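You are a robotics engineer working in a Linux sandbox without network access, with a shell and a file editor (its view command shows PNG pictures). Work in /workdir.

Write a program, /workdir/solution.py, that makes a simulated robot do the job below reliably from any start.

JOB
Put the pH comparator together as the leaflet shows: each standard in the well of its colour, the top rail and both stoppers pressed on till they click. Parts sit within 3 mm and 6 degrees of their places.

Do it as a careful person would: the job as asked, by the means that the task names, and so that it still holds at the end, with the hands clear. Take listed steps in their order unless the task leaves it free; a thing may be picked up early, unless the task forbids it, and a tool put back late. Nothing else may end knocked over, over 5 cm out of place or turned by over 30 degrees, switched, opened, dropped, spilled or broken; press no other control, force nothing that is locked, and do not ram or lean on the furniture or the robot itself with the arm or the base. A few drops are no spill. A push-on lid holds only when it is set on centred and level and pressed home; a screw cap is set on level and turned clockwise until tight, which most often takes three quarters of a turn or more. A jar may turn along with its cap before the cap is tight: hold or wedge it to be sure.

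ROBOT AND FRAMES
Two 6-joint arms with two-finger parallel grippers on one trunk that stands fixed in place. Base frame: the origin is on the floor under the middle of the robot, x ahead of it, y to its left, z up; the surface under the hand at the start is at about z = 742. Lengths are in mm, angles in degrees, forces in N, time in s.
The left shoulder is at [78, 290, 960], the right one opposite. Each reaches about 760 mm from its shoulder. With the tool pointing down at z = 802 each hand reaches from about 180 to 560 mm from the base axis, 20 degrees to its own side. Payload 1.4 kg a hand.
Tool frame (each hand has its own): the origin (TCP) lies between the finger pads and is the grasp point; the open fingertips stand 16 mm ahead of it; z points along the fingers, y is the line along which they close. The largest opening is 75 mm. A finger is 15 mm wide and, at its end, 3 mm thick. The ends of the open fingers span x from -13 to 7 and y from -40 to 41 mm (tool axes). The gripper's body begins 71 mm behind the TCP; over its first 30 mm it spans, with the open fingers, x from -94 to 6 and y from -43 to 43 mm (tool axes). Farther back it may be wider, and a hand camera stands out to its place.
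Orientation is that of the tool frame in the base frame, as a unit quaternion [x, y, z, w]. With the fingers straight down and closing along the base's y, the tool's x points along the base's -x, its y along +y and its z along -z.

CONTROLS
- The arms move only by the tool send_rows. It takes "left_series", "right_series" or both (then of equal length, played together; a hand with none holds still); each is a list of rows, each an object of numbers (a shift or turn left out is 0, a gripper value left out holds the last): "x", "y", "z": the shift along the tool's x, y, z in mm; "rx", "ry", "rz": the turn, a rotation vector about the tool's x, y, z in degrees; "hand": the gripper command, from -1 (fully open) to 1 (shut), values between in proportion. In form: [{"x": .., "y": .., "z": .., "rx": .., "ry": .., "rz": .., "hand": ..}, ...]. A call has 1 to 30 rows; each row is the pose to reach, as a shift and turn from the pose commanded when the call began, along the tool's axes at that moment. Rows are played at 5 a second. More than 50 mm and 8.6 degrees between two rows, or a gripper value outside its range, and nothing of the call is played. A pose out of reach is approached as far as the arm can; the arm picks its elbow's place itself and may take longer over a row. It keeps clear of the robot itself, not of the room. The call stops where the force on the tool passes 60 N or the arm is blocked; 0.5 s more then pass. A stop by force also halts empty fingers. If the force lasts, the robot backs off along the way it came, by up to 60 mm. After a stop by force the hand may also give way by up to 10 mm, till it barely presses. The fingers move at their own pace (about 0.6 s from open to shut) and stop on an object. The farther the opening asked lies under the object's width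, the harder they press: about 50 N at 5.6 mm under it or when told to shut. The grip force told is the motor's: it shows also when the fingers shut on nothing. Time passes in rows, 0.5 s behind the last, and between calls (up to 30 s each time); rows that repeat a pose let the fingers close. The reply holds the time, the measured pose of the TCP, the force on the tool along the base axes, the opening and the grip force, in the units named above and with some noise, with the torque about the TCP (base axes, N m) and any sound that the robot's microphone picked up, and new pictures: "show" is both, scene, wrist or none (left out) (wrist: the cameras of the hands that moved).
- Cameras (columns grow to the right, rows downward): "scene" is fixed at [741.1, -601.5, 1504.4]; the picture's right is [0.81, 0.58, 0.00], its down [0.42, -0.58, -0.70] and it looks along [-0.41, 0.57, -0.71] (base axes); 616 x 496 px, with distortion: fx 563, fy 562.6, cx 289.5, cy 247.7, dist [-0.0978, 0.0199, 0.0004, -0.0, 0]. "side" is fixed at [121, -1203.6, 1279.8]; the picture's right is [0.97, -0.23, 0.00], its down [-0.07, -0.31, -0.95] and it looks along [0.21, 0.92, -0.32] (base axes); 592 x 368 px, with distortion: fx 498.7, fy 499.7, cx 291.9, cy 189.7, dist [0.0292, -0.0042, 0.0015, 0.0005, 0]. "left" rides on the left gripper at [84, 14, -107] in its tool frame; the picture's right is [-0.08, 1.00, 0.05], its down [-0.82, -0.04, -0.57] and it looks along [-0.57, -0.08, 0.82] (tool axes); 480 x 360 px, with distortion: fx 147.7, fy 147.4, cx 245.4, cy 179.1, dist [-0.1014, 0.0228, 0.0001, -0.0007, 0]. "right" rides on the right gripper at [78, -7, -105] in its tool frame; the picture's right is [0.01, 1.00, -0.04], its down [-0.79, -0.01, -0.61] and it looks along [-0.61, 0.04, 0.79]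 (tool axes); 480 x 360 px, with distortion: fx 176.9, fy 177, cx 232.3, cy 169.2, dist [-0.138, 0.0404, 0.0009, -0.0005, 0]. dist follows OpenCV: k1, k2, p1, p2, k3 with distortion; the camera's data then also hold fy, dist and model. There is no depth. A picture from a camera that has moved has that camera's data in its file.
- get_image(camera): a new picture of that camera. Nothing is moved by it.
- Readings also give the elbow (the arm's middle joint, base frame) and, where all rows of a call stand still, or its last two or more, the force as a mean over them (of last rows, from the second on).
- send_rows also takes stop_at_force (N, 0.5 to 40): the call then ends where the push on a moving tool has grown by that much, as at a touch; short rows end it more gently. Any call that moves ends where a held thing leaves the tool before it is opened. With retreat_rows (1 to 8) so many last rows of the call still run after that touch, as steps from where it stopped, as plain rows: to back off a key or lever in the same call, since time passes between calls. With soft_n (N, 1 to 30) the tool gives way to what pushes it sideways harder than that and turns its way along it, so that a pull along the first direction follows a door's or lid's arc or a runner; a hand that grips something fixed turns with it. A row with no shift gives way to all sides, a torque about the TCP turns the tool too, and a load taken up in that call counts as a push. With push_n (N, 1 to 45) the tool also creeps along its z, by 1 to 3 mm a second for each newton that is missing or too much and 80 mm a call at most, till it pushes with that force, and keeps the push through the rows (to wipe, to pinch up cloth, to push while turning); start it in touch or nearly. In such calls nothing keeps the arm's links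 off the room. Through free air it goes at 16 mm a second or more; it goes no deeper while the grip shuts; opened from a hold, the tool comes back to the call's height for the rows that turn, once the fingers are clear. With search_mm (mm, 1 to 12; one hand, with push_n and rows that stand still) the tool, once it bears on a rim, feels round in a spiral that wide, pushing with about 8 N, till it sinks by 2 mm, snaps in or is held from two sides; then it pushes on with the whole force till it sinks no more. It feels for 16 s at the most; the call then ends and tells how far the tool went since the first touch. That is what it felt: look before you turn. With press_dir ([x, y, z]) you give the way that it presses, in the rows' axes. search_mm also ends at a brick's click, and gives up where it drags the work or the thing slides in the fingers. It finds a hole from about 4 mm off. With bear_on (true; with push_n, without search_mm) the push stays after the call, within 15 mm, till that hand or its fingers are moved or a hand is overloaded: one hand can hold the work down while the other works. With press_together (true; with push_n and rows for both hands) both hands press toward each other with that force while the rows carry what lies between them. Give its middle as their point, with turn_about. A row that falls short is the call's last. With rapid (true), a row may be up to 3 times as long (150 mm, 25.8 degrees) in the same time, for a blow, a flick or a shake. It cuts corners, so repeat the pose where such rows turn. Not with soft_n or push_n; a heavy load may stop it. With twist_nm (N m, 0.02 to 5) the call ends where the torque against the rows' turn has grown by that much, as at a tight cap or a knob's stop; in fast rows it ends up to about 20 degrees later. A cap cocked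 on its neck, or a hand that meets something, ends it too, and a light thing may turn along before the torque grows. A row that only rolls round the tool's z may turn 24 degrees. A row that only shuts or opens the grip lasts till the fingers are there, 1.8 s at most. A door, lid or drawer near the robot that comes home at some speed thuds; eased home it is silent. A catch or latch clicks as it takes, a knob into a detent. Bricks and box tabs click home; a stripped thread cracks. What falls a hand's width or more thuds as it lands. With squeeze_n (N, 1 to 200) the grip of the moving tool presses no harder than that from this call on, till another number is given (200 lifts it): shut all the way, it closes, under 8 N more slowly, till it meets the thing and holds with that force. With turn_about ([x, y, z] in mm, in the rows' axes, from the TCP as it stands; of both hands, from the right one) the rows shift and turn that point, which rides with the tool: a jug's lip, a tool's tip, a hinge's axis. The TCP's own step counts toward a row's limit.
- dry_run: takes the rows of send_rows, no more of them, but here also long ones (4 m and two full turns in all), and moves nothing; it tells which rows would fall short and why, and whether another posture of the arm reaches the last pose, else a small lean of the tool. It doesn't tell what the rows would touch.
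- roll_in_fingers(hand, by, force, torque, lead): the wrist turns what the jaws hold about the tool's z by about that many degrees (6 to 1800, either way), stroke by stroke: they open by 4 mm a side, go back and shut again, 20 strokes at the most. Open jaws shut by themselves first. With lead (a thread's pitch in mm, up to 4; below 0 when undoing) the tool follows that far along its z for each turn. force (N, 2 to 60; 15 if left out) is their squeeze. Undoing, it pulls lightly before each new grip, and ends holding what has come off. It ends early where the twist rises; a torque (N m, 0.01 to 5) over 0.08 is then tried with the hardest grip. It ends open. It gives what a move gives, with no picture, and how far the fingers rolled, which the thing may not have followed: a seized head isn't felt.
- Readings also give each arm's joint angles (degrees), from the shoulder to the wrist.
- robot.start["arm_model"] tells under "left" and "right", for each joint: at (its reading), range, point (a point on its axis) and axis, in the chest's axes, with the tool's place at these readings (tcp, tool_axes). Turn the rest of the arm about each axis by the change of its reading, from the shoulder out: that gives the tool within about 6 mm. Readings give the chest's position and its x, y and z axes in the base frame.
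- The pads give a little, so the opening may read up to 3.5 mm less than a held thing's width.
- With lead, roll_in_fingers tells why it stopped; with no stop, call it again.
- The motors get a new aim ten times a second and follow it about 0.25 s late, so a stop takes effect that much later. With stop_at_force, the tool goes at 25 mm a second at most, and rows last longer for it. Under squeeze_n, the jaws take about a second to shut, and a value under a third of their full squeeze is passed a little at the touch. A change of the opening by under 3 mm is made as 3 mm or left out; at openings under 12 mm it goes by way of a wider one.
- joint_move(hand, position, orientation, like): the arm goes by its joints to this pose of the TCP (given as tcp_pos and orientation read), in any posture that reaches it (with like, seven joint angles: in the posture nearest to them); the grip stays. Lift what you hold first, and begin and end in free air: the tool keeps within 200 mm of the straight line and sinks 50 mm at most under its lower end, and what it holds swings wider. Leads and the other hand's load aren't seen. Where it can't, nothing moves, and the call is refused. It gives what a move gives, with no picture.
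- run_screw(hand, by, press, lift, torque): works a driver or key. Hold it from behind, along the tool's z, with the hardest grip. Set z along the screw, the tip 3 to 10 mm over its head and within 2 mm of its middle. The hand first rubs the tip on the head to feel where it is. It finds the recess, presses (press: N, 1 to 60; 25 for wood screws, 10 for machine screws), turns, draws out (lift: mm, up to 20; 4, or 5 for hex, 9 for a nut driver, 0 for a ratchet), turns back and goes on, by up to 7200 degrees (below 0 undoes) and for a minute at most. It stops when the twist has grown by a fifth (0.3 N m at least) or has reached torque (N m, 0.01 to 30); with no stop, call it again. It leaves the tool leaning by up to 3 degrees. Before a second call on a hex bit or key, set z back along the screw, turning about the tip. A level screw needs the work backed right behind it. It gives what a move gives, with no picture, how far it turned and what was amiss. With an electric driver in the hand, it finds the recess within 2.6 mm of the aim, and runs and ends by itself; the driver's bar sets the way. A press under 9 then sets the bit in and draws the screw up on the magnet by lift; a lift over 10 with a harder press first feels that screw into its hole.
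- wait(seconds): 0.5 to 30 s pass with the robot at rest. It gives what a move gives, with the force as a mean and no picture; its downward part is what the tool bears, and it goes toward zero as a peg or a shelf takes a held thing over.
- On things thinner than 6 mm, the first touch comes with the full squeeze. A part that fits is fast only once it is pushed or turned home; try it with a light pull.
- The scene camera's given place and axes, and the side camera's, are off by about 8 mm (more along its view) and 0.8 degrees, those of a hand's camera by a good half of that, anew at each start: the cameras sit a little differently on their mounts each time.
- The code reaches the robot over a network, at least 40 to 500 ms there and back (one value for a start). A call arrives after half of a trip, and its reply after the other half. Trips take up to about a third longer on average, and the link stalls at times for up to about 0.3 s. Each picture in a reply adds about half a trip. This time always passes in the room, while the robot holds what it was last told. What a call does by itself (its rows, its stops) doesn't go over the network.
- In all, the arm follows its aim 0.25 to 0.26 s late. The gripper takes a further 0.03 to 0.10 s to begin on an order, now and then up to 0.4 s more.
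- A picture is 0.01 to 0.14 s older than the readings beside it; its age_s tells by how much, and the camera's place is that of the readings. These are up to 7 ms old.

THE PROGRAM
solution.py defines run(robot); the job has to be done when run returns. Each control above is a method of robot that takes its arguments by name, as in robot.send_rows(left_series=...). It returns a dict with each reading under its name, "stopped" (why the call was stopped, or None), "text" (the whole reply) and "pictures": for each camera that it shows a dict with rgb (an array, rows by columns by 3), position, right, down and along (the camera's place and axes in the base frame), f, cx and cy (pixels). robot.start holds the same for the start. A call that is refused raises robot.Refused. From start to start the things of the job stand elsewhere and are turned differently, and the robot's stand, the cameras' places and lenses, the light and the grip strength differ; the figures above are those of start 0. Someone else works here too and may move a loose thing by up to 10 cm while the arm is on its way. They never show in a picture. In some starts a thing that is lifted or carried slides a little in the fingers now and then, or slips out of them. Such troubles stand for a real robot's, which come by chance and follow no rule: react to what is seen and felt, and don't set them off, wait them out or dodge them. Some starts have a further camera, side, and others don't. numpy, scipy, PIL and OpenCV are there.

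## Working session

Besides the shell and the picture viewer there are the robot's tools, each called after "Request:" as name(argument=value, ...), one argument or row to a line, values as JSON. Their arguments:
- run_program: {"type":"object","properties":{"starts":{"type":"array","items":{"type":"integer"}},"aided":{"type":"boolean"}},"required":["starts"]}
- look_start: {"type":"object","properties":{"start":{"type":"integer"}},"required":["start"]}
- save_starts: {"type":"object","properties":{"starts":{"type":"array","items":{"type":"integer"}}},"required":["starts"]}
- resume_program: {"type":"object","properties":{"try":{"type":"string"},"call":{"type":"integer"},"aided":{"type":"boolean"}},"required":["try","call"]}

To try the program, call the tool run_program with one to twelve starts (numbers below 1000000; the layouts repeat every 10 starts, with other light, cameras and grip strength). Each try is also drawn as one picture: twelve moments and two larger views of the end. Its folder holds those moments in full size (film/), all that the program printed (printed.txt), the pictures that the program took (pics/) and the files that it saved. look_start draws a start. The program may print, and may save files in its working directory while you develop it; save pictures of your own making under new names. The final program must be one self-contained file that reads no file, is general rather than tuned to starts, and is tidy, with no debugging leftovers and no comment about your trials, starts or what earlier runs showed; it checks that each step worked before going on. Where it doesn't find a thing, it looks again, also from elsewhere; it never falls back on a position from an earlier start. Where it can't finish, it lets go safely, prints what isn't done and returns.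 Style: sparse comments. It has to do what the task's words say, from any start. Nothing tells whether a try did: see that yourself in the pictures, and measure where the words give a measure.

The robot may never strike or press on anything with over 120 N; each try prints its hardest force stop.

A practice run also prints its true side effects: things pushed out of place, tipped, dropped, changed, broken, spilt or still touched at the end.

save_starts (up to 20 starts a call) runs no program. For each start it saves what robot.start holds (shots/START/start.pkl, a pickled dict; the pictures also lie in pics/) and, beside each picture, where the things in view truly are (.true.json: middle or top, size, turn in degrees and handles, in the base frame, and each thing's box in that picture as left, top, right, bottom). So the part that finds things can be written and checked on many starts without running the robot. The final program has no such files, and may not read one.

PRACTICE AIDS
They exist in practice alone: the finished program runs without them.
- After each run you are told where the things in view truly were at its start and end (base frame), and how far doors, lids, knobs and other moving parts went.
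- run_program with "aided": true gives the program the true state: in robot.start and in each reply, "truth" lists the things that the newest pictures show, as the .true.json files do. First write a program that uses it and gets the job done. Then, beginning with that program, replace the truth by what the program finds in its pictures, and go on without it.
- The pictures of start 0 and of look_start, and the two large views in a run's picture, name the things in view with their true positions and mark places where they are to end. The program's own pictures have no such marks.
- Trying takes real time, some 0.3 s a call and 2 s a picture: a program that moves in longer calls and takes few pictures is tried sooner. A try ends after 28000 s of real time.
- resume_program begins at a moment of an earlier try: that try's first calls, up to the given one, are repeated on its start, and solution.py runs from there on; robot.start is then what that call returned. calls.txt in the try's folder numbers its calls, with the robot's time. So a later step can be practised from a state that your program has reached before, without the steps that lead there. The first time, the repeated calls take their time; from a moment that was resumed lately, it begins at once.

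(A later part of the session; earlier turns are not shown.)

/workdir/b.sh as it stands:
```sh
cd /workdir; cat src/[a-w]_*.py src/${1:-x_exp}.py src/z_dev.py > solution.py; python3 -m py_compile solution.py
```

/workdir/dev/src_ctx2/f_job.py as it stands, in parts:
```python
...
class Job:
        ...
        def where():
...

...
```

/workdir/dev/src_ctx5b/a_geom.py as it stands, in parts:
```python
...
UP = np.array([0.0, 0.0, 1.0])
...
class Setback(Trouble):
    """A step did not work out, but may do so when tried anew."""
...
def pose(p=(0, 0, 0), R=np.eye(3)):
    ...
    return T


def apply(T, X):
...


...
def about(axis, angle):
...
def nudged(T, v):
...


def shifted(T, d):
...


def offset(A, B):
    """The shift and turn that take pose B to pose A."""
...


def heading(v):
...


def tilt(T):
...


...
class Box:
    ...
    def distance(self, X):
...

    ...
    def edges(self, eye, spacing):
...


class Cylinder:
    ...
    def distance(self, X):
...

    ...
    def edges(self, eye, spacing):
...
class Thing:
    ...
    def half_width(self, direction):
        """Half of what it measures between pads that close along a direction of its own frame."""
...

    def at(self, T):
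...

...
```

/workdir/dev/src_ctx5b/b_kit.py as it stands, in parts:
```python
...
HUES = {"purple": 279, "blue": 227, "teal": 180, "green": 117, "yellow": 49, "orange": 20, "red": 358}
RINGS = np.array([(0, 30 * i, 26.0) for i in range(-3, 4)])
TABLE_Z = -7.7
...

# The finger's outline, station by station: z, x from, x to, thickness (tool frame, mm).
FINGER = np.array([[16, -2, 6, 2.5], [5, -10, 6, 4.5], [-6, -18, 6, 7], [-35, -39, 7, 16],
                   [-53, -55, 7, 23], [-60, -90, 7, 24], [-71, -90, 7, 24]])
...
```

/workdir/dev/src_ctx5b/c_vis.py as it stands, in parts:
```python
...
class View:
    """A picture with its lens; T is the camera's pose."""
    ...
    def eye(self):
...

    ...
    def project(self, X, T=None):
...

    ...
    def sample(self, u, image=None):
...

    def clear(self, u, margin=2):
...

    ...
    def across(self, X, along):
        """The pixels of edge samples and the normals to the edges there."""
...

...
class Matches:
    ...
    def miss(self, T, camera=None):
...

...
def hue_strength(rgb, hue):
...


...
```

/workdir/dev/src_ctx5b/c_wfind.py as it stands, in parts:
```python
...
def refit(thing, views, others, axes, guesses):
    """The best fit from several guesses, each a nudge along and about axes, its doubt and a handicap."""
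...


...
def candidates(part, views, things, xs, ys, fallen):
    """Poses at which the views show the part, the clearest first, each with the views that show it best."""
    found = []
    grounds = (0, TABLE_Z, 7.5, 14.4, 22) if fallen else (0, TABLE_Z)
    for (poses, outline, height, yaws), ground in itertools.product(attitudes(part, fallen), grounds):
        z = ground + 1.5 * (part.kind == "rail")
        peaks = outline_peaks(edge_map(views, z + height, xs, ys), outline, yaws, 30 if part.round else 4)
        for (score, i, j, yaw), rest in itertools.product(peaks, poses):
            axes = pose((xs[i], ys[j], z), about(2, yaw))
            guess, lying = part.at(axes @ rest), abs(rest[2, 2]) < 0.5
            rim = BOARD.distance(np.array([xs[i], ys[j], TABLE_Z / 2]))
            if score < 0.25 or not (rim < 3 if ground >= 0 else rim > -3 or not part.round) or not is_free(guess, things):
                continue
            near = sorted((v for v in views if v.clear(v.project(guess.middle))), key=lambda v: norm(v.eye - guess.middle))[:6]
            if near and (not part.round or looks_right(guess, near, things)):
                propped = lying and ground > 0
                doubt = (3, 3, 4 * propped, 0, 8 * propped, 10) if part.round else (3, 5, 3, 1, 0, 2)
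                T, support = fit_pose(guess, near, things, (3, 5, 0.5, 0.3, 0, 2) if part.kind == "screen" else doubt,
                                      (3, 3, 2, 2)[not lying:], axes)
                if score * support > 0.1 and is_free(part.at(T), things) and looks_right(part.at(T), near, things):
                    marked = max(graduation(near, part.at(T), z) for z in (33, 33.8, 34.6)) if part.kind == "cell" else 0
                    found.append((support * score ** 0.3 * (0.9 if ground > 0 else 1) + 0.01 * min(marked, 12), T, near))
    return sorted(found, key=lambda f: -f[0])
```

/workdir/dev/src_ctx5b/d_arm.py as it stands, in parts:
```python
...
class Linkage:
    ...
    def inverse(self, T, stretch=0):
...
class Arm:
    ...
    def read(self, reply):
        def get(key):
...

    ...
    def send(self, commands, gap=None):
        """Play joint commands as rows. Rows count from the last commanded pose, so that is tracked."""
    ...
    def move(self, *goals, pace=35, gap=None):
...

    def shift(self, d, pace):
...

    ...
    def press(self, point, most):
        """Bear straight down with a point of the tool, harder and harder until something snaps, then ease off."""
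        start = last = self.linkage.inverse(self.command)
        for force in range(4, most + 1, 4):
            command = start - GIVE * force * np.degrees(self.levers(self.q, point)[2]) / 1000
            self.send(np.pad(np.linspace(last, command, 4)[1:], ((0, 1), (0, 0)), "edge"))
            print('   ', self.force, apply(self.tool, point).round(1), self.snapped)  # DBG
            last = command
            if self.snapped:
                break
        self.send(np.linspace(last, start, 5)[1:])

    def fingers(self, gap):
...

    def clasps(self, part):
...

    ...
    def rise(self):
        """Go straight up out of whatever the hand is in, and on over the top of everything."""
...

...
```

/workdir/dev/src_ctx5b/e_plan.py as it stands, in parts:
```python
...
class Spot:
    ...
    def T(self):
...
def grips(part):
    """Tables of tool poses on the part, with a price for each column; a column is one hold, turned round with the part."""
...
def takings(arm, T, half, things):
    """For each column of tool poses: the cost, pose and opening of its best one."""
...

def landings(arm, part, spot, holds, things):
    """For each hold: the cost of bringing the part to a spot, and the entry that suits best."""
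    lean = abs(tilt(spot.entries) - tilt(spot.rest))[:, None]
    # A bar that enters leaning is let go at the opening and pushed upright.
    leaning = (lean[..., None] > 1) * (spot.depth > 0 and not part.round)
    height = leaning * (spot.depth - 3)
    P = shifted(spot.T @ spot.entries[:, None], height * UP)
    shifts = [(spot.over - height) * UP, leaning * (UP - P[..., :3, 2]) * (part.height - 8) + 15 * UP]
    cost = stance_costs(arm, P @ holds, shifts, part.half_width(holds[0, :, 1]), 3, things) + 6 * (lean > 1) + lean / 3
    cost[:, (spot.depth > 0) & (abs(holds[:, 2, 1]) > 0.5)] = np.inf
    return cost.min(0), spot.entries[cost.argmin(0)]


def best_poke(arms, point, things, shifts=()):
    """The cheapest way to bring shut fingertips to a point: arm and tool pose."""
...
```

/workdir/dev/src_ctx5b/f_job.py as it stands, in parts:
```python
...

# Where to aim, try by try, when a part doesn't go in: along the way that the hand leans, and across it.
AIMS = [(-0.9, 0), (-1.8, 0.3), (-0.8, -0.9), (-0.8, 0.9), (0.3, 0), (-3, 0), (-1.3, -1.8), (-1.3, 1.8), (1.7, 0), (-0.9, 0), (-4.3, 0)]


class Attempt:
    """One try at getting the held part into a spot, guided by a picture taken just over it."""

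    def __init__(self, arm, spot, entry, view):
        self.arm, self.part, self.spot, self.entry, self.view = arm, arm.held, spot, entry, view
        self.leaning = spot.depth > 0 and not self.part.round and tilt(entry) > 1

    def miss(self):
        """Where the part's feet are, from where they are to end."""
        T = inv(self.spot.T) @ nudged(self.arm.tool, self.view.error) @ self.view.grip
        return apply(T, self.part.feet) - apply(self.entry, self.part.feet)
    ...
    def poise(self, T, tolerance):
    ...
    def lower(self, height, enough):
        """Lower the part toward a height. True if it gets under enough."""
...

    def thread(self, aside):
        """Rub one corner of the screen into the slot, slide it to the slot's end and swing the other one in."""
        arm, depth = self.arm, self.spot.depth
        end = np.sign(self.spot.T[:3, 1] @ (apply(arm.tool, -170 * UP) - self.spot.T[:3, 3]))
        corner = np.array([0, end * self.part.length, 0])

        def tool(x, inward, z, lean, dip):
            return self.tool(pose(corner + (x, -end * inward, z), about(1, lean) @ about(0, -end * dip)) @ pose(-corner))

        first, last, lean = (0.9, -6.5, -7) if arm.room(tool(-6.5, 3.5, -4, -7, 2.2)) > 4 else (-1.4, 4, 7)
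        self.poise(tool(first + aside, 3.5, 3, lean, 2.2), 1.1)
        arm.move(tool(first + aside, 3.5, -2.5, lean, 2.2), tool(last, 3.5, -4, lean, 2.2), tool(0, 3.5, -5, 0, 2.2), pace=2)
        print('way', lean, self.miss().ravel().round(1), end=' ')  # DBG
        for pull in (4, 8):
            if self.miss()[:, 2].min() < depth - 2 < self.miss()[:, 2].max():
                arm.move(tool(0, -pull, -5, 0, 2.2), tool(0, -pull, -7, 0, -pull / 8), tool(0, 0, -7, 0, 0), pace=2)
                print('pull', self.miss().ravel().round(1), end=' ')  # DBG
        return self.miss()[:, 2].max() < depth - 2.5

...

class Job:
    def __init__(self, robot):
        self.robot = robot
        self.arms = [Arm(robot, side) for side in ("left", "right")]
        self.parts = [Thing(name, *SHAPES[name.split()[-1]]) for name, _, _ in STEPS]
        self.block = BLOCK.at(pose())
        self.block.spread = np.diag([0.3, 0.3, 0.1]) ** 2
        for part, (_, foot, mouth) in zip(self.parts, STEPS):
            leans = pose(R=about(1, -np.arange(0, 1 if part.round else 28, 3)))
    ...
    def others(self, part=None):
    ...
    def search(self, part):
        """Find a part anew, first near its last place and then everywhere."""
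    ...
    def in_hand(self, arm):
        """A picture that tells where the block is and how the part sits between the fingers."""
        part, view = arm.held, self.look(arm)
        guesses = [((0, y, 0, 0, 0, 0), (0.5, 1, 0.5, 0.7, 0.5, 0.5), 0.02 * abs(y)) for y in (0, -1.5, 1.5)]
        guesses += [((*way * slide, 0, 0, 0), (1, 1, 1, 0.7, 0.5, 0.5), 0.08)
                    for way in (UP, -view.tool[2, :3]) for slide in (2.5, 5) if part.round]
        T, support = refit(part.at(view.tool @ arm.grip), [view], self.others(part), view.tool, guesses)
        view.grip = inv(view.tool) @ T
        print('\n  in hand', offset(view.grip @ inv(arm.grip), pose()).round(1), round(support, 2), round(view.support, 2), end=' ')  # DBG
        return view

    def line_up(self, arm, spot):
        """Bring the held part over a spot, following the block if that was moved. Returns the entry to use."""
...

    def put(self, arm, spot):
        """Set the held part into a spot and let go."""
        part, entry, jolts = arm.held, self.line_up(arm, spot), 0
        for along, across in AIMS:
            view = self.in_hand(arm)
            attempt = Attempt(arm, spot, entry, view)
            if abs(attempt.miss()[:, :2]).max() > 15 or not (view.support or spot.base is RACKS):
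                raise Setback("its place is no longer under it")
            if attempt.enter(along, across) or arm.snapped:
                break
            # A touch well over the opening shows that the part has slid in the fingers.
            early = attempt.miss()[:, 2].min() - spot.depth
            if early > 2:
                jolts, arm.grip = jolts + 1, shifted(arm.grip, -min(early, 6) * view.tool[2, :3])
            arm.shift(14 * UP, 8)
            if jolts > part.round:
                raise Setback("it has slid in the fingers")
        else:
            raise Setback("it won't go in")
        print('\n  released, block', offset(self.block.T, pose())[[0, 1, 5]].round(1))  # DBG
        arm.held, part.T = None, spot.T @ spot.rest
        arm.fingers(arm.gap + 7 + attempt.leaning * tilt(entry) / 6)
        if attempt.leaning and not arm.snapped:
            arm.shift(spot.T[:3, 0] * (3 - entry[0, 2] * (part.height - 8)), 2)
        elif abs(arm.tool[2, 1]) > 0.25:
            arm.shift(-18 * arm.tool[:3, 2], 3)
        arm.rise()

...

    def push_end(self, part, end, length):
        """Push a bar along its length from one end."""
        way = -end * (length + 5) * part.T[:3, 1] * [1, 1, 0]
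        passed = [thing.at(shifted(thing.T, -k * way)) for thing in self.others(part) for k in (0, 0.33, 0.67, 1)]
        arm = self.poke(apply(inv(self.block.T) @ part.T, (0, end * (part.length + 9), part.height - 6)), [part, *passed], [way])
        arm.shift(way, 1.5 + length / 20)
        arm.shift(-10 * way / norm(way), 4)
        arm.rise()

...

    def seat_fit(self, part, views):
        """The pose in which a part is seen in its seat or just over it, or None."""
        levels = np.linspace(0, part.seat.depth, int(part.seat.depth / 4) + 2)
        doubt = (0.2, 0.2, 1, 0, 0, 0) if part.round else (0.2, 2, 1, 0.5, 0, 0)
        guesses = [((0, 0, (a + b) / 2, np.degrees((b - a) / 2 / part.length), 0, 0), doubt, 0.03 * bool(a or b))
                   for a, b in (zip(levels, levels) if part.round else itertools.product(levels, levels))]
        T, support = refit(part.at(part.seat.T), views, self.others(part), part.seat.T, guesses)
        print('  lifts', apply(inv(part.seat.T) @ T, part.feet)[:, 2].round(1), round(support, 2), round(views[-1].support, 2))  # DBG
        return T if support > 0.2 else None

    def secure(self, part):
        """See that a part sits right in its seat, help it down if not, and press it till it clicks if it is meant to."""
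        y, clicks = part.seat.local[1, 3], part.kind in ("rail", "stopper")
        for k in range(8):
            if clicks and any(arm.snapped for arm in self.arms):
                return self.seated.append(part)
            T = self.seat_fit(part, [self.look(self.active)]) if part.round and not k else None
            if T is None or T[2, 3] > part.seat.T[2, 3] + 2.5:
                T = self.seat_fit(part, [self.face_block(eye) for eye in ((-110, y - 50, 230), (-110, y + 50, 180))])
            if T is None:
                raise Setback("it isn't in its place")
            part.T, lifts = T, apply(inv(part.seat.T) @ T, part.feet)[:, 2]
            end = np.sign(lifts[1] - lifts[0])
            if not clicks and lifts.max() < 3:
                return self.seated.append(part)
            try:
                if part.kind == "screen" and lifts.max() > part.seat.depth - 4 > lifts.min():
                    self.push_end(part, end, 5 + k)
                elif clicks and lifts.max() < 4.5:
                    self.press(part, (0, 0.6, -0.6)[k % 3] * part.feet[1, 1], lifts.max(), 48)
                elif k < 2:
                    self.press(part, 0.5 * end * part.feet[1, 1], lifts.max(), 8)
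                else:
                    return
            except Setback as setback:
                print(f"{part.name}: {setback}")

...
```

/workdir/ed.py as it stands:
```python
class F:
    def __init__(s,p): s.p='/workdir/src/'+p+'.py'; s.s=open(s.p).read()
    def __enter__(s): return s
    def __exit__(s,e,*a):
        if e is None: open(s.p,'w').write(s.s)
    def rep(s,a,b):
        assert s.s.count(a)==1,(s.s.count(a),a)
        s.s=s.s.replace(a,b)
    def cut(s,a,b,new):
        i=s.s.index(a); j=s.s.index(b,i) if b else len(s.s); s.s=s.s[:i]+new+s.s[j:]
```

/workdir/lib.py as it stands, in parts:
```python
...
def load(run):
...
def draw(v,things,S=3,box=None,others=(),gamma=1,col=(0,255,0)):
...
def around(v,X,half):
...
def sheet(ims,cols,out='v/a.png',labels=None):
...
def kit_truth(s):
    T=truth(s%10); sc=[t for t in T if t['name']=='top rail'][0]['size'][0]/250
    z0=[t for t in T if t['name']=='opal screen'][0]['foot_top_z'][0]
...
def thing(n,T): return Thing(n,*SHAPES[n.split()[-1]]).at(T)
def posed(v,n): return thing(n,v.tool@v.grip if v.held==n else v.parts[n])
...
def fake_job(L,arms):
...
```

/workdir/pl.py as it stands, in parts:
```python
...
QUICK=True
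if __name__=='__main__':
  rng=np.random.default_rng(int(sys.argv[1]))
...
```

View /workdir/v/a.png

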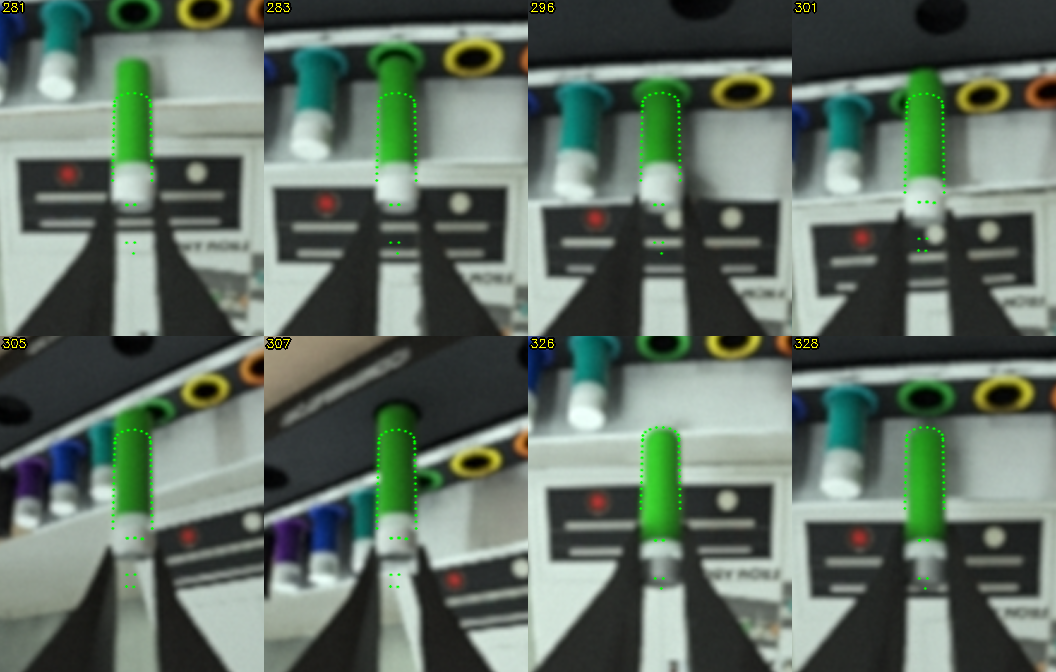

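```bash
cd /workdir && export OMP_NUM_THREADS=1 OPENBLAS_NUM_THREADS=1 && cat > t1.py <<'E'
from lib import *
out=[]
for r in ['017_start1','017_start2','017_start3','018_start5','019_start7','019_start8','025_start4']+[f'026_start{s}' for s in (1,5,6,8,9)]:
    L,V,arms=load('runs/'+r); seen={}
    for v in V:
        if v.held and v.held.split()[-1] not in('screen','rail'):
            seen[v.held]=seen.get(v.held,0)+1
            if seen[v.held]<=3: v.run=r; v.image=v.image.astype(np.uint8); out.append(v.__dict__)
pickle.dump(out,open('v/held.pkl','wb')); print(len(out))
E
python3 t1.py; cat > sl.py <<'E'
from lib import *
W=[]
for d in pickle.load(open('v/held.pkl','rb')):
    v=View.__new__(View); v.__dict__=d; v.image=v.image.astype(np.float32); W.append(v)
S=np.arange(-2,17.1,.5)
def rim_score(view,part):
    E=part.edges(view.eye); E=E[(E[:,5]==0)&(E[:,2]<part.height-1)]
    u,n=view.across(apply(part.T,E[:,:3]),E[:,3:]@part.T[:3,:3].T)
    d=np.diff(view.project(apply(part.T,[0*UP,UP])),axis=0)[0]; w=(n@d/norm(d))**2
    g=[norm(view.sample(u+(k+1)*n)-view.sample(u+(k-1)*n),axis=1) for k in (-2,0,2)]
    g=np.maximum(g[1]-0.5*(g[0]+g[2])*0.7,0)
    return (view.clear(u)*g/(g+15))@w/w.sum()
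if __name__=='__main__':
  R={}
  for v in W:
    p=posed(v,v.held)
    if tilt(p.T)>20: continue
    sc=np.array([rim_score(v,p.at(shifted(p.T,-s*UP))) for s in np.arange(-17,17.1,.5)])
    s=np.arange(-17,17.1,.5); near=abs(s)<=2
    R.setdefault(p.kind,[]).append((sc[near].max(),sc[s>3].max(),sc[s<-3].max(),s[near][sc[near].argmax()]))
    if sc[s>3].max()>sc[near].max(): print(v.run,v.i,v.held,round(sc[near].max(),2),round(sc[s>3].max(),2),s[s>3][sc[s>3].argmax()])
  for k,r in R.items(): print(k,len(r),*[np.percentile(c,(3,50,97)) for c in np.array(r).T])
E
python3 sl.py | tail -45
```

```text
281
019_start7 459 indicator bottle 0.42 0.5 13.5
019_start8 174 blue standard 0.41 0.44 17.0
019_start8 219 teal standard 0.25 0.33 8.0
025_start4 494 outer cell 0.0 0.13 17.0
025_start4 504 outer cell 0.0 0.27 12.5
025_start4 579 middle stopper 0.32 0.44 3.5
025_start4 581 middle stopper 0.42 0.43 17.0
025_start4 618 outer stopper 0.28 0.49 14.5
025_start4 620 outer stopper 0.32 0.46 12.0
025_start4 650 indicator bottle 0.35 0.44 13.0
026_start1 204 purple standard 0.31 0.34 17.0
026_start1 235 blue standard 0.33 0.34 13.5
026_start1 259 teal standard 0.34 0.41 15.5
026_start1 281 green standard 0.3 0.82 15.5
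026_start1 283 green standard 0.29 0.67 15.5
026_start1 296 green standard 0.25 0.81 15.0
026_start1 541 outer stopper 0.2 0.46 17.0
026_start1 543 outer stopper 0.18 0.45 4.0
026_start5 166 blue standard 0.35 0.41 16.0
026_start5 171 blue standard 0.35 0.43 15.5
026_start5 265 orange standard 0.43 0.48 17.0
026_start5 412 middle stopper 0.57 0.59 3.5
026_start5 444 outer stopper 0.62 0.66 4.0
026_start5 446 outer stopper 0.54 0.65 3.5
026_start5 483 indicator bottle 0.43 0.52 3.5
026_start5 485 indicator bottle 0.41 0.43 14.0
026_start6 149 purple standard 0.32 0.32 7.5
026_start6 238 green standard 0.41 0.42 13.5
026_start6 430 middle stopper 0.39 0.4 17.0
026_start6 468 outer stopper 0.48 0.6 6.0
026_start6 470 outer stopper 0.39 0.53 15.0
026_start8 260 purple standard 0.4 0.44 16.0
026_start8 284 blue standard 0.42 0.46 14.0
026_start8 567 middle stopper 0.36 0.46 16.0
026_start8 601 outer stopper 0.52 0.61 3.5
026_start8 643 indicator bottle 0.39 0.51 4.0
026_start8 645 indicator bottle 0.4 0.48 14.5
026_start9 217 teal standard 0.31 0.41 13.0
026_start9 778 middle stopper 0.58 0.65 3.5
026_start9 846 indicator bottle 0.46 0.51 16.0
026_start9 848 indicator bottle 0.45 0.51 6.5
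standard 173 [0.29 0.43 0.59] [0.17 0.32 0.48] [0.14 0.22 0.3 ] [-0.5  0.   1. ]
cell 43 [0.1  0.85 0.93] [0.09 0.6  0.74] [0.21 0.31 0.84] [-2.  -0.5  1. ]
stopper 42 [0.22 0.45 0.65] [0.29 0.47 0.66] [0.25 0.33 0.46] [-0.5  0.5  2. ]
bottle 18 [0.32 0.41 0.49] [0.16 0.42 0.52] [0.16 0.3  0.38] [-0.74  0.5   2.  ]
```

```bash
cd /workdir && export OMP_NUM_THREADS=1 OPENBLAS_NUM_THREADS=1 && cat > t1.py <<'E'
from sl import *
want=[('026_start1',204),('026_start1',259),('026_start5',166),('026_start5',265),('026_start9',217),('026_start1',541),('026_start5',444),('026_start6',468),('026_start8',567),('025_start4',618),('026_start8',643),('026_start9',846)]
ims=[];lab=[]
for w in want:
    v=[v for v in W if (v.run,v.i)==w][0]; p=posed(v,v.held); p.spacing=4
    ims.append(draw(v,[p],2.4,around(v,apply(p.T,p.height*.3*UP),(40,55)),col=(255,0,255))); lab.append(w[0][2:]+' '+str(w[1]))
sheet(ims,6,labels=lab)
E
python3 t1.py
```

```text
(no output)
```

View /workdir/v/a.png

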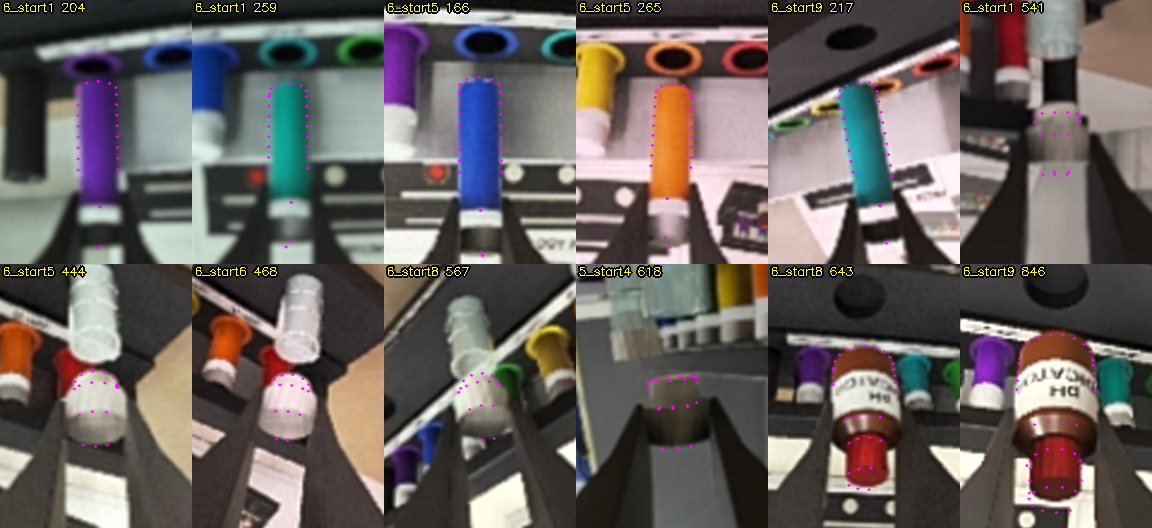

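```bash
cd /workdir && export OMP_NUM_THREADS=1 OPENBLAS_NUM_THREADS=1 && cat > e.py <<'E'
from ed import F
with F('c_wfind') as f:
    f.rep('''def graduation(''','''def slid_by(view, standard):
    """How far down along its axis a standard's coloured body is seen from where it is thought to be."""
    toward, z = apply(inv(standard.T), view.eye) * [1, 1, 0], np.arange(-3.5, 49)
    slides = np.arange(0, 19, 0.5)
    X = (z - slides[:, None])[..., None] * UP + standard.radius * toward / norm(toward)
    rgb = view.sample(view.project(apply(standard.T, X)))
    tinted = np.minimum(hue_strength(rgb, HUES[standard.name.split()[0]]) / (rgb.max(-1) + 25), 0.25)
    body = (z > standard.solids[0].z0) & (z < standard.solids[0].z1)
    return slides[(tinted @ np.where(body, 1, -2)).argmax()]


def graduation(''')
E
python3 e.py; cat > t1.py <<'E'
from sl import *
R=[]
for v in W:
    p=posed(v,v.held)
    if p.kind!='standard' or tilt(p.T)>20: continue
    r=[slid_by(v,p.at(shifted(p.T,s*UP)))-s for s in (0,6,13)]
    R.append(r)
    if max(map(abs,r))>2.1: print(v.run,v.i,v.held,r)
print(np.percentile(R,(2,10,50,90,98),axis=0).T)
E
python3 t1.py | sed 's/np.float64//g' | tail -30
cat > t2.py <<'E'
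from lib import *
import io,contextlib
R={}
for r in [f'026_start{s}' for s in (1,5,6,8,9)]:
    L,V,arms=load('runs/'+r); job=fake_job(L,arms)
    def state(v):
        job.block.T=v.block
        for p in job.parts: p.T=v.parts.get(p.name)
    free=[v for v in V[16:] if not v.held and v.support and v.gap>60 and v.eye[0]<0 and abs(v.eye[1])<130 and v.clear(v.project(np.array([0,0,50.])))]
    for a,b in zip(free,free[1:]):
        if b.i-a.i>8: continue
        state(b)
        for p in job.parts:
            inn=p.T is not None and norm(p.T[:3,3]-p.seat.T[:3,3])<1.5 and not(r[-1]=='9' and p.kind=='rail' and b.i<700)
            if inn and p.kind=='screen' and b.i>250: continue
            with contextlib.redirect_stdout(io.StringIO()) as f: job.seat_fit(p,[a,b])
            R.setdefault((p.kind,bool(inn)),[]).append(float(f.getvalue().split()[-2]))
for k in sorted(R): print(k,len(R[k]),np.percentile(R[k],(0,5,50,95,100)))
E
python3 t2.py
```

```text
017_start2 271 yellow standard [(3.0), (-1.5), (-1.5)]
018_start5 251 green standard [(6.0), (-0.5), (-0.5)]
018_start5 257 green standard [(5.0), (5.0), (5.0)]
018_start5 332 red standard [(7.5), (-1.0), (-1.0)]
019_start7 171 purple standard [(6.5), (-1.0), (-1.0)]
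019_start7 255 yellow standard [(7.5), (-1.5), (-1.5)]
019_start7 276 orange standard [(7.0), (-1.5), (-1.5)]
019_start7 296 red standard [(9.0), (-1.5), (-1.5)]
019_start8 219 teal standard [(3.5), (3.0), (-6.5)]
025_start4 247 yellow standard [(3.0), (3.0), (3.0)]
025_start4 325 red standard [(4.5), (-2.0), (-2.0)]
026_start1 281 green standard [(14.5), (12.5), (5.5)]
026_start1 283 green standard [(13.0), (12.5), (5.5)]
026_start1 296 green standard [(11.0), (11.0), (5.5)]
026_start1 372 orange standard [(9.0), (-1.0), (-1.0)]
026_start1 392 red standard [(8.5), (-1.5), (-1.5)]
026_start5 213 green standard [(6.0), (6.0), (-1.5)]
026_start6 207 teal standard [(2.5), (2.5), (2.5)]
026_start6 230 green standard [(8.0), (8.0), (-1.0)]
026_start6 238 green standard [(3.0), (3.0), (3.0)]
026_start6 286 orange standard [(6.5), (7.0), (-1.5)]
026_start6 307 red standard [(6.0), (-2.0), (-2.0)]
026_start8 351 green standard [(8.5), (8.5), (-2.0)]
026_start8 378 yellow standard [(7.0), (7.0), (-1.5)]
026_start8 427 red standard [(8.0), (-1.5), (-1.0)]
026_start9 190 blue standard [(5.5), (-1.0), (-1.0)]
026_start9 310 orange standard [(4.0), (4.0), (4.0)]
[[ 0.    0.    0.    6.   10.12]
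 [-1.5  -1.   -0.5   0.9   8.28]
 [-2.   -1.5  -0.5   0.5   4.56]]
('bottle', False) 63 [0.   0.11 0.16 0.21 0.26]
('bottle', True) 10 [0.37 0.38 0.46 0.53 0.54]
('cell', False) 122 [0.07 0.1  0.16 0.23 0.33]
('cell', True) 24 [0.25 0.27 0.38 0.47 0.47]
('rail', False) 56 [0.13 0.14 0.23 0.39 0.4 ]
('rail', True) 17 [0.48 0.5  0.58 0.63 0.64]
('screen', False) 13 [0.05 0.07 0.16 0.32 0.34]
('screen', True) 5 [0.5  0.55 0.74 0.81 0.83]
('standard', False) 126 [0.   0.14 0.21 0.33 0.43]
('standard', True) 385 [0.   0.49 0.61 0.69 0.72]
('stopper', False) 126 [0.05 0.09 0.15 0.24 0.36]
('stopper', True) 20 [0.57 0.58 0.65 0.7  0.7 ]
```

```bash
cd /workdir && export OMP_NUM_THREADS=1 OPENBLAS_NUM_THREADS=1 && cat > e.py <<'E'
from ed import F
with F('c_wfind') as f:
    f.cut('def slid_by','def graduation','''def slid_by(view, standard):
    """How much lower than it is thought to be a standard's coloured body is seen to begin under its cap."""
    toward, slides = apply(inv(standard.T), view.eye) * [1, 1, 0], np.arange(0, 24, 0.5)
    X = np.outer(standard.solids[0].z1 - slides, UP) + standard.radius * toward / norm(toward)
    rgb = view.sample(view.project(apply(standard.T, X)))
    tint = np.minimum(hue_strength(rgb, HUES[standard.name.split()[0]]) / (rgb.max(-1) + 12), 0.3)
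    return slides[np.cumsum((0.15 - tint) * (rgb.max(-1) > 35)).argmax()]


''')
E
python3 e.py; python3 t1.py | sed 's/np.float64//g' | tail -12
```

```text
019_start8 219 teal standard [(0.0), (-6.0), (-6.0)]
025_start4 215 green standard [(5.5), (5.5), (5.0)]
026_start1 281 green standard [(14.0), (14.0), (10.5)]
026_start1 283 green standard [(14.0), (14.0), (10.5)]
026_start1 296 green standard [(14.0), (14.0), (10.5)]
[[ 0.    0.    0.    0.5   3.52]
 [-1.5  -1.   -0.5   0.5   3.52]
 [-1.5  -1.   -0.5   0.5   3.24]]
```

```bash
cd /workdir && export OMP_NUM_THREADS=1 OPENBLAS_NUM_THREADS=1 && cat > e.py <<'E'
from ed import F
with F('c_wfind') as f:
    f.rep('''    grounds = (0, TABLE_Z, 7.5, 14.4, 22) if fallen else (0, TABLE_Z)
    for (poses''','''    grounds = [0, TABLE_Z] + fallen * [7.5, 14.4, 22, *PERCHES.get(part.kind, ())]
    for (poses''')
    f.rep('''            near = sorted((v for v in views if v.clear''','''            if ground > 30 and min(thing.distance(axes[:3, 3]) for thing in things) > 20:
                continue
            near = sorted((v for v in views if v.clear''')
with F('b_kit') as f:
    f.rep('''
# The finger's outline''','''# Heights at which a part may come to rest on the parts that were put in before it.
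PERCHES = {"rail": (56, 64), "stopper": (49.5, 55.8)}

# The finger's outline''')
with F('d_arm') as f:
    f.rep('''        start = last = self.linkage.inverse(self.command)
''','''        start = last = self.linkage.inverse(self.command)
        height = apply(self.tool, point)[2]
''')
    f.rep('''            if self.snapped:
                break
        self.send(np.linspace''','''            if self.snapped or apply(self.tool, point)[2] < height - 7 - force / 5:
                break
        self.send(np.linspace''')
with F('e_plan') as f:
    f.rep('''def landings(''','''def easy_to_take(arms, part, things):
    return any((takings(arm, table, part.half_width((inv(part.T) @ table[0, 0])[:, 1]), things)[0] + price).min() < 18
               for arm, (table, price) in itertools.product(arms, grips(part)))


def landings(''')
with F('f_job') as f:
    f.rep('''

class Attempt:''','''# The share of its edges that a part must show to count as seen in its seat.
PROOF = {"screen": 0.38, "standard": 0.38, "rail": 0.42, "cell": 0.235, "stopper": 0.38, "bottle": 0.3}


class Attempt:''')
    f.rep(''']


# Where to aim''',''']
# Where to aim''')
    f.cut('    def thread(','class Job:','''    def thread(self, aside, farther):
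        """Rub one corner of the screen into the slot, slide it to the slot's end and swing the other one in."""
        arm, depth, inward = self.arm, self.spot.depth, 3.5 + farther
        end = np.sign(self.spot.T[:3, 1] @ (apply(arm.tool, -170 * UP) - self.spot.T[:3, 3]))
        corner = np.array([0, end * self.part.length, 0])

        def tool(x, y, z, lean, dip):
            return self.tool(pose(corner + (x, -end * y, z), about(1, lean) @ about(0, -end * dip)) @ pose(-corner))

        first, last, lean = 0.9 + aside, -6.5, min(0, tilt(self.entry) - 7)
        if not self.leaning and arm.room(tool(last, inward, -4, lean, 2.2)) < 4:
            first, last, lean = -1.4 + aside, 4, 7
        if tilt(self.entry) > 10:
            self.poise(tool(first, farther / 4, 3, 0, 0), 0.9)
            arm.move(tool(first, 0, -2.5, 0, 0), tool(last, 0, -3, 0, -0.7), tool(-1.5, 0, -3.5, 0, -0.7), pace=2)
            print('rub', self.miss().ravel().round(1), end=' ')  # DBG
            return (abs(self.miss()).max(0) < (1.4, 1.8, depth + 1.5)).all()
        self.poise(tool(first, inward, 3, lean, 2.2), 1.1)
        arm.move(tool(first, inward, -2.5, lean, 2.2), tool(last, inward, -4, lean, 2.2), tool(0, inward, self.leaning - 5, 0, 2.2), pace=2)
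        print('way', round(lean), self.miss().ravel().round(1), end=' ')  # DBG
        for pull in (4, 8):
            if self.miss()[:, 2].min() < depth - 1.5 < self.miss()[:, 2].max():
                arm.move(tool(0, farther - pull, self.leaning - 5, 0, 2.2), tool(0, farther - pull, -7, 0, -pull / 8), tool(0, farther, -7, 0, 0), pace=2)
                print('pull', self.miss().ravel().round(1), end=' ')  # DBG
        return self.miss()[:, 2].max() < depth - 1.5

    def enter(self, along, across):
        """Aim off the middle by so much along and across the hand's heading and go down. True if the part is in."""
        depth, T = self.spot.depth, self.tool(pose(3 * UP))
        if self.part.kind == "screen" and self.spot is self.part.seat:
            inside = self.thread(across, -2.5 * along)
        else:
            along -= 0.9 if self.part.round else 0.3
            self.poise(shifted(T, along * np.cross(T[:3, 1], UP) + across * T[:3, 1] * [1, 1, 0]), 0.8 if depth else 2)
            if not depth:
                return self.lower(-1.5, 0.5) or self.miss()[:, 2].min() < 7
            if self.leaning:
                return self.lower(depth - 2, depth - 0.7) and abs(self.miss()[:, :2]).max() < 1.4
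            inside = self.lower(depth - 5.5, depth - 2.5)
        return inside and (self.leaning or self.lower(-3, 2) or self.miss()[:, 2].mean() < max(depth / 2, 5.5))


''')
    f.cut('AIMS =','\n','AIMS = [(0, 0), (-0.9, 0.3), (0.1, -0.9), (0.1, 0.9), (1.2, 0), (-2.1, 0), (-0.4, -1.8), (-0.4, 1.8), (2.6, 0), (0, 0), (-3.4, 0)]')
    f.rep('''        T, support = refit(part.at(view.tool @ arm.grip), [view]''','''        slide = slid_by(view, part.at(view.tool @ arm.grip)) if part.kind == "standard" else 0
        guesses += [((*-slide * arm.grip[:3, 2], 0, 0, 0), (1, 1, 1, 0.7, 0.5, 0.5), 0)] * bool(slide > 2.5)
        T, support = refit(part.at(view.tool @ arm.grip), [view]''')
    f.rep('''    def put(self''','''    def regrip(self, arm, entry):
        """Stand the screen on the wells between loosened fingers, so that it is held level at a known height."""
        part, goal = arm.held, self.block.T @ pose(RINGS[3] - (2, 0, 0)) @ entry
        T = goal @ inv(arm.grip)
        arm.move(shifted(T, 25 * UP), shifted(T, -UP), pace=4)
        arm.held = None
        arm.fingers(13)
        arm.move(T, pace=2)
        arm.fingers(0)
        if not arm.clasps(part):
            raise Setback("it got away from the fingers")
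        arm.held, arm.grip = part, nudged(pose(), offset(inv(arm.tool) @ T, pose()) * [1, 0, 1, 0, 1, 0]) @ arm.grip
        print('regrip', offset(inv(arm.tool) @ T, pose()).round(1), end=' ')  # DBG
        arm.shift(14 * UP, 8)
        arm.move(shifted(part.seat.T @ entry @ inv(arm.grip), (part.seat.depth + 14) * UP), pace=8)

    def put(self''')
    f.cut('''            # A touch well over''','''        else:
            raise Setback("it won't go in")''','''            # A touch well over the opening shows that the part has slid in the fingers.
            early = attempt.miss()[:, 2].min() - spot.depth
            arm.shift((14 - min(early, 0)) * UP, 8)
            if part.kind == "screen":
                if spot is part.seat and (early > 3.5 or k in (3, 7)):
                    self.regrip(arm, entry)
            elif early > 3:
                arm.grip = shifted(view.grip, -min(early - 1, 15) * view.tool[2, :3])
''')
    f.rep('part, entry, jolts = arm.held, self.line_up(arm, spot), 0','part, entry = arm.held, self.line_up(arm, spot)')
    f.rep('for along, across in AIMS:','for k, (along, across) in enumerate(AIMS):')
    f.cut('    def push_end','    def seat_fit','''    def push(self, part, way, length):
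        """Push a part in a level direction with the fingertips."""
        corners, stroke = apply(part.T, part.corners), (length + 5) * way
        point = part.middle - way * (np.ptp(corners @ way) / 2 + 9)
        point[2] = corners[:, 2].min() + 6 if part.round else corners[:, 2].max() - 6
        passed = [thing.at(shifted(thing.T, -k * stroke)) for thing in self.others(part) for k in (0, 0.33, 0.67, 1)]
        arm = self.poke(apply(inv(self.block.T), point), [part, *passed], [stroke])
        arm.shift(stroke, 1.5 + length / 20)
        arm.shift(-10 * way, 4)
        arm.rise()

    def shove(self, part):
        """Slide a part out from beside whatever keeps the fingers off it."""
        things = self.others(part)
        ends = np.outer((0.15, 0.85), UP) * part.height if part.round else part.feet + 0.75 * part.height * UP
        core = apply(part.T, np.linspace(*ends, 25))
        room = min(part.radius, *(thing.distance(core).min() for thing in things)) - 2
        ways = about(2, heading(part.T[:3, 1]) + np.arange(0, 360, 30 if part.round else 180))[:, :, 0]
        for length, way in itertools.product((30, 45, 60, 75), ways):
            swept = core + np.linspace(0, length + 12, 20)[:, None, None] * way
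            if (all(thing.distance(swept).min() > room for thing in things)
                    and easy_to_take(self.arms, part.at(shifted(part.T, length * way)), things)):
                try:
                    self.push(part, way, length + 8)
                    return self.search(part)
                except Setback as setback:
                    print(f"{part.name}: {setback}")
        raise Setback("no hand can take it from there")

''')
    f.rep('self.push_end(part, end, 5 + k)','self.push(part, -end * part.seat.T[:3, 1], 9 + k)')
    f.rep('return T if support > 0.2 else None','return T if support > PROOF[part.kind] else None')
E
python3 e.py; sh b.sh x_full; cat > t1.py <<'E'
from lib import *
for r,i in(('026_start9',560),('018_start5',9999)):
    L,V,arms=load('runs/'+r); job=fake_job(L,arms); v=[v for v in V if v.i<i and 'top rail' in v.parts][-1]; job.block.T=v.block
    for p in job.parts: p.T=v.parts.get(p.name)
    p=job.parts[8]
    if r[1]=='1': p.T=pose((-69.5,p.T[1,3],0))
    print(p.middle,tilt(p.T),easy_to_take(job.arms,p,job.others(p)))
    def poke(point,things,shifts):
        a,T=best_poke(job.arms,point,things,shifts); print('poke',point,shifts,a.side,tilt(T)); raise KeyError
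    job.poke=poke
    try: job.shove(p)
    except Exception as e: print(repr(e))
E
python3 t1.py
```

```text
[ 0.34  0.39 68.26] 0.03517923940764211 False
Setback('no hand can take it from there')
[-69.5   16.02  10.1 ] 0.0 False
poke [ -70.15 -117.85   14.2 ] [array([ 0., 43.,  0.])] right 175.0
KeyError()Traceback (most recent call last):
  File "/workdir/e.py", line 40, in <module>
        f.rep(''']
        ~~~~~^^^^^
    
    
    
    
    # Where to aim''',''']
    ^^^^^^^^^^^^^^^^^^^^^^
    # Where to aim''')
    ^^^^^^^^^^^^^^^^^^
  File "/workdir/ed.py", line 7, in rep
    assert s.s.count(a)==1,(s.s.count(a),a)
           ^^^^^^^^^^^^^^^
AssertionError: (0, ']\n\n\n# Where to aim')
```

```bash
cd /workdir && export OMP_NUM_THREADS=1 OPENBLAS_NUM_THREADS=1 && grep -c 'PERCHES' src/b_kit.py src/c_wfind.py; grep -c 'def easy_to_take' src/e_plan.py; grep -c 'height - 7' src/d_arm.py; grep -c 'def regrip' src/f_job.py
python3 - <<'E'
s=open('e.py').read()
s='from ed import F\n'+s[s.index("with F('f_job')"):]
i=s.index("    f.rep(''']\n"); j=s.index("    f.cut('    def thread(")
open('e2.py','w').write(s[:i]+s[j:])
E
grep -q 'def regrip' src/f_job.py || python3 e2.py; sh b.sh x_full; sed -i "s/and 'top rail' in v.parts\]/and 'top rail' in v.parts and (r[1]=='1' or tilt(v.parts['top rail'])>60 and v.parts['top rail'][0,3]>-40 and not v.held)]/; s/560/9999/" t1.py; python3 t1.py
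```

```text
src/b_kit.py:1
src/c_wfind.py:1
1
1
0
[-22.48   5.74  30.37] 90.00607780092919 False
poke [-24.95 139.83  34.85] [array([  0.87, -57.99,   0.  ])] right 154.0
KeyError()
[-69.5   16.02  10.1 ] 0.0 False
poke [ -70.15 -117.85   14.2 ] [array([ 0., 43.,  0.])] right 175.0
KeyError()
```

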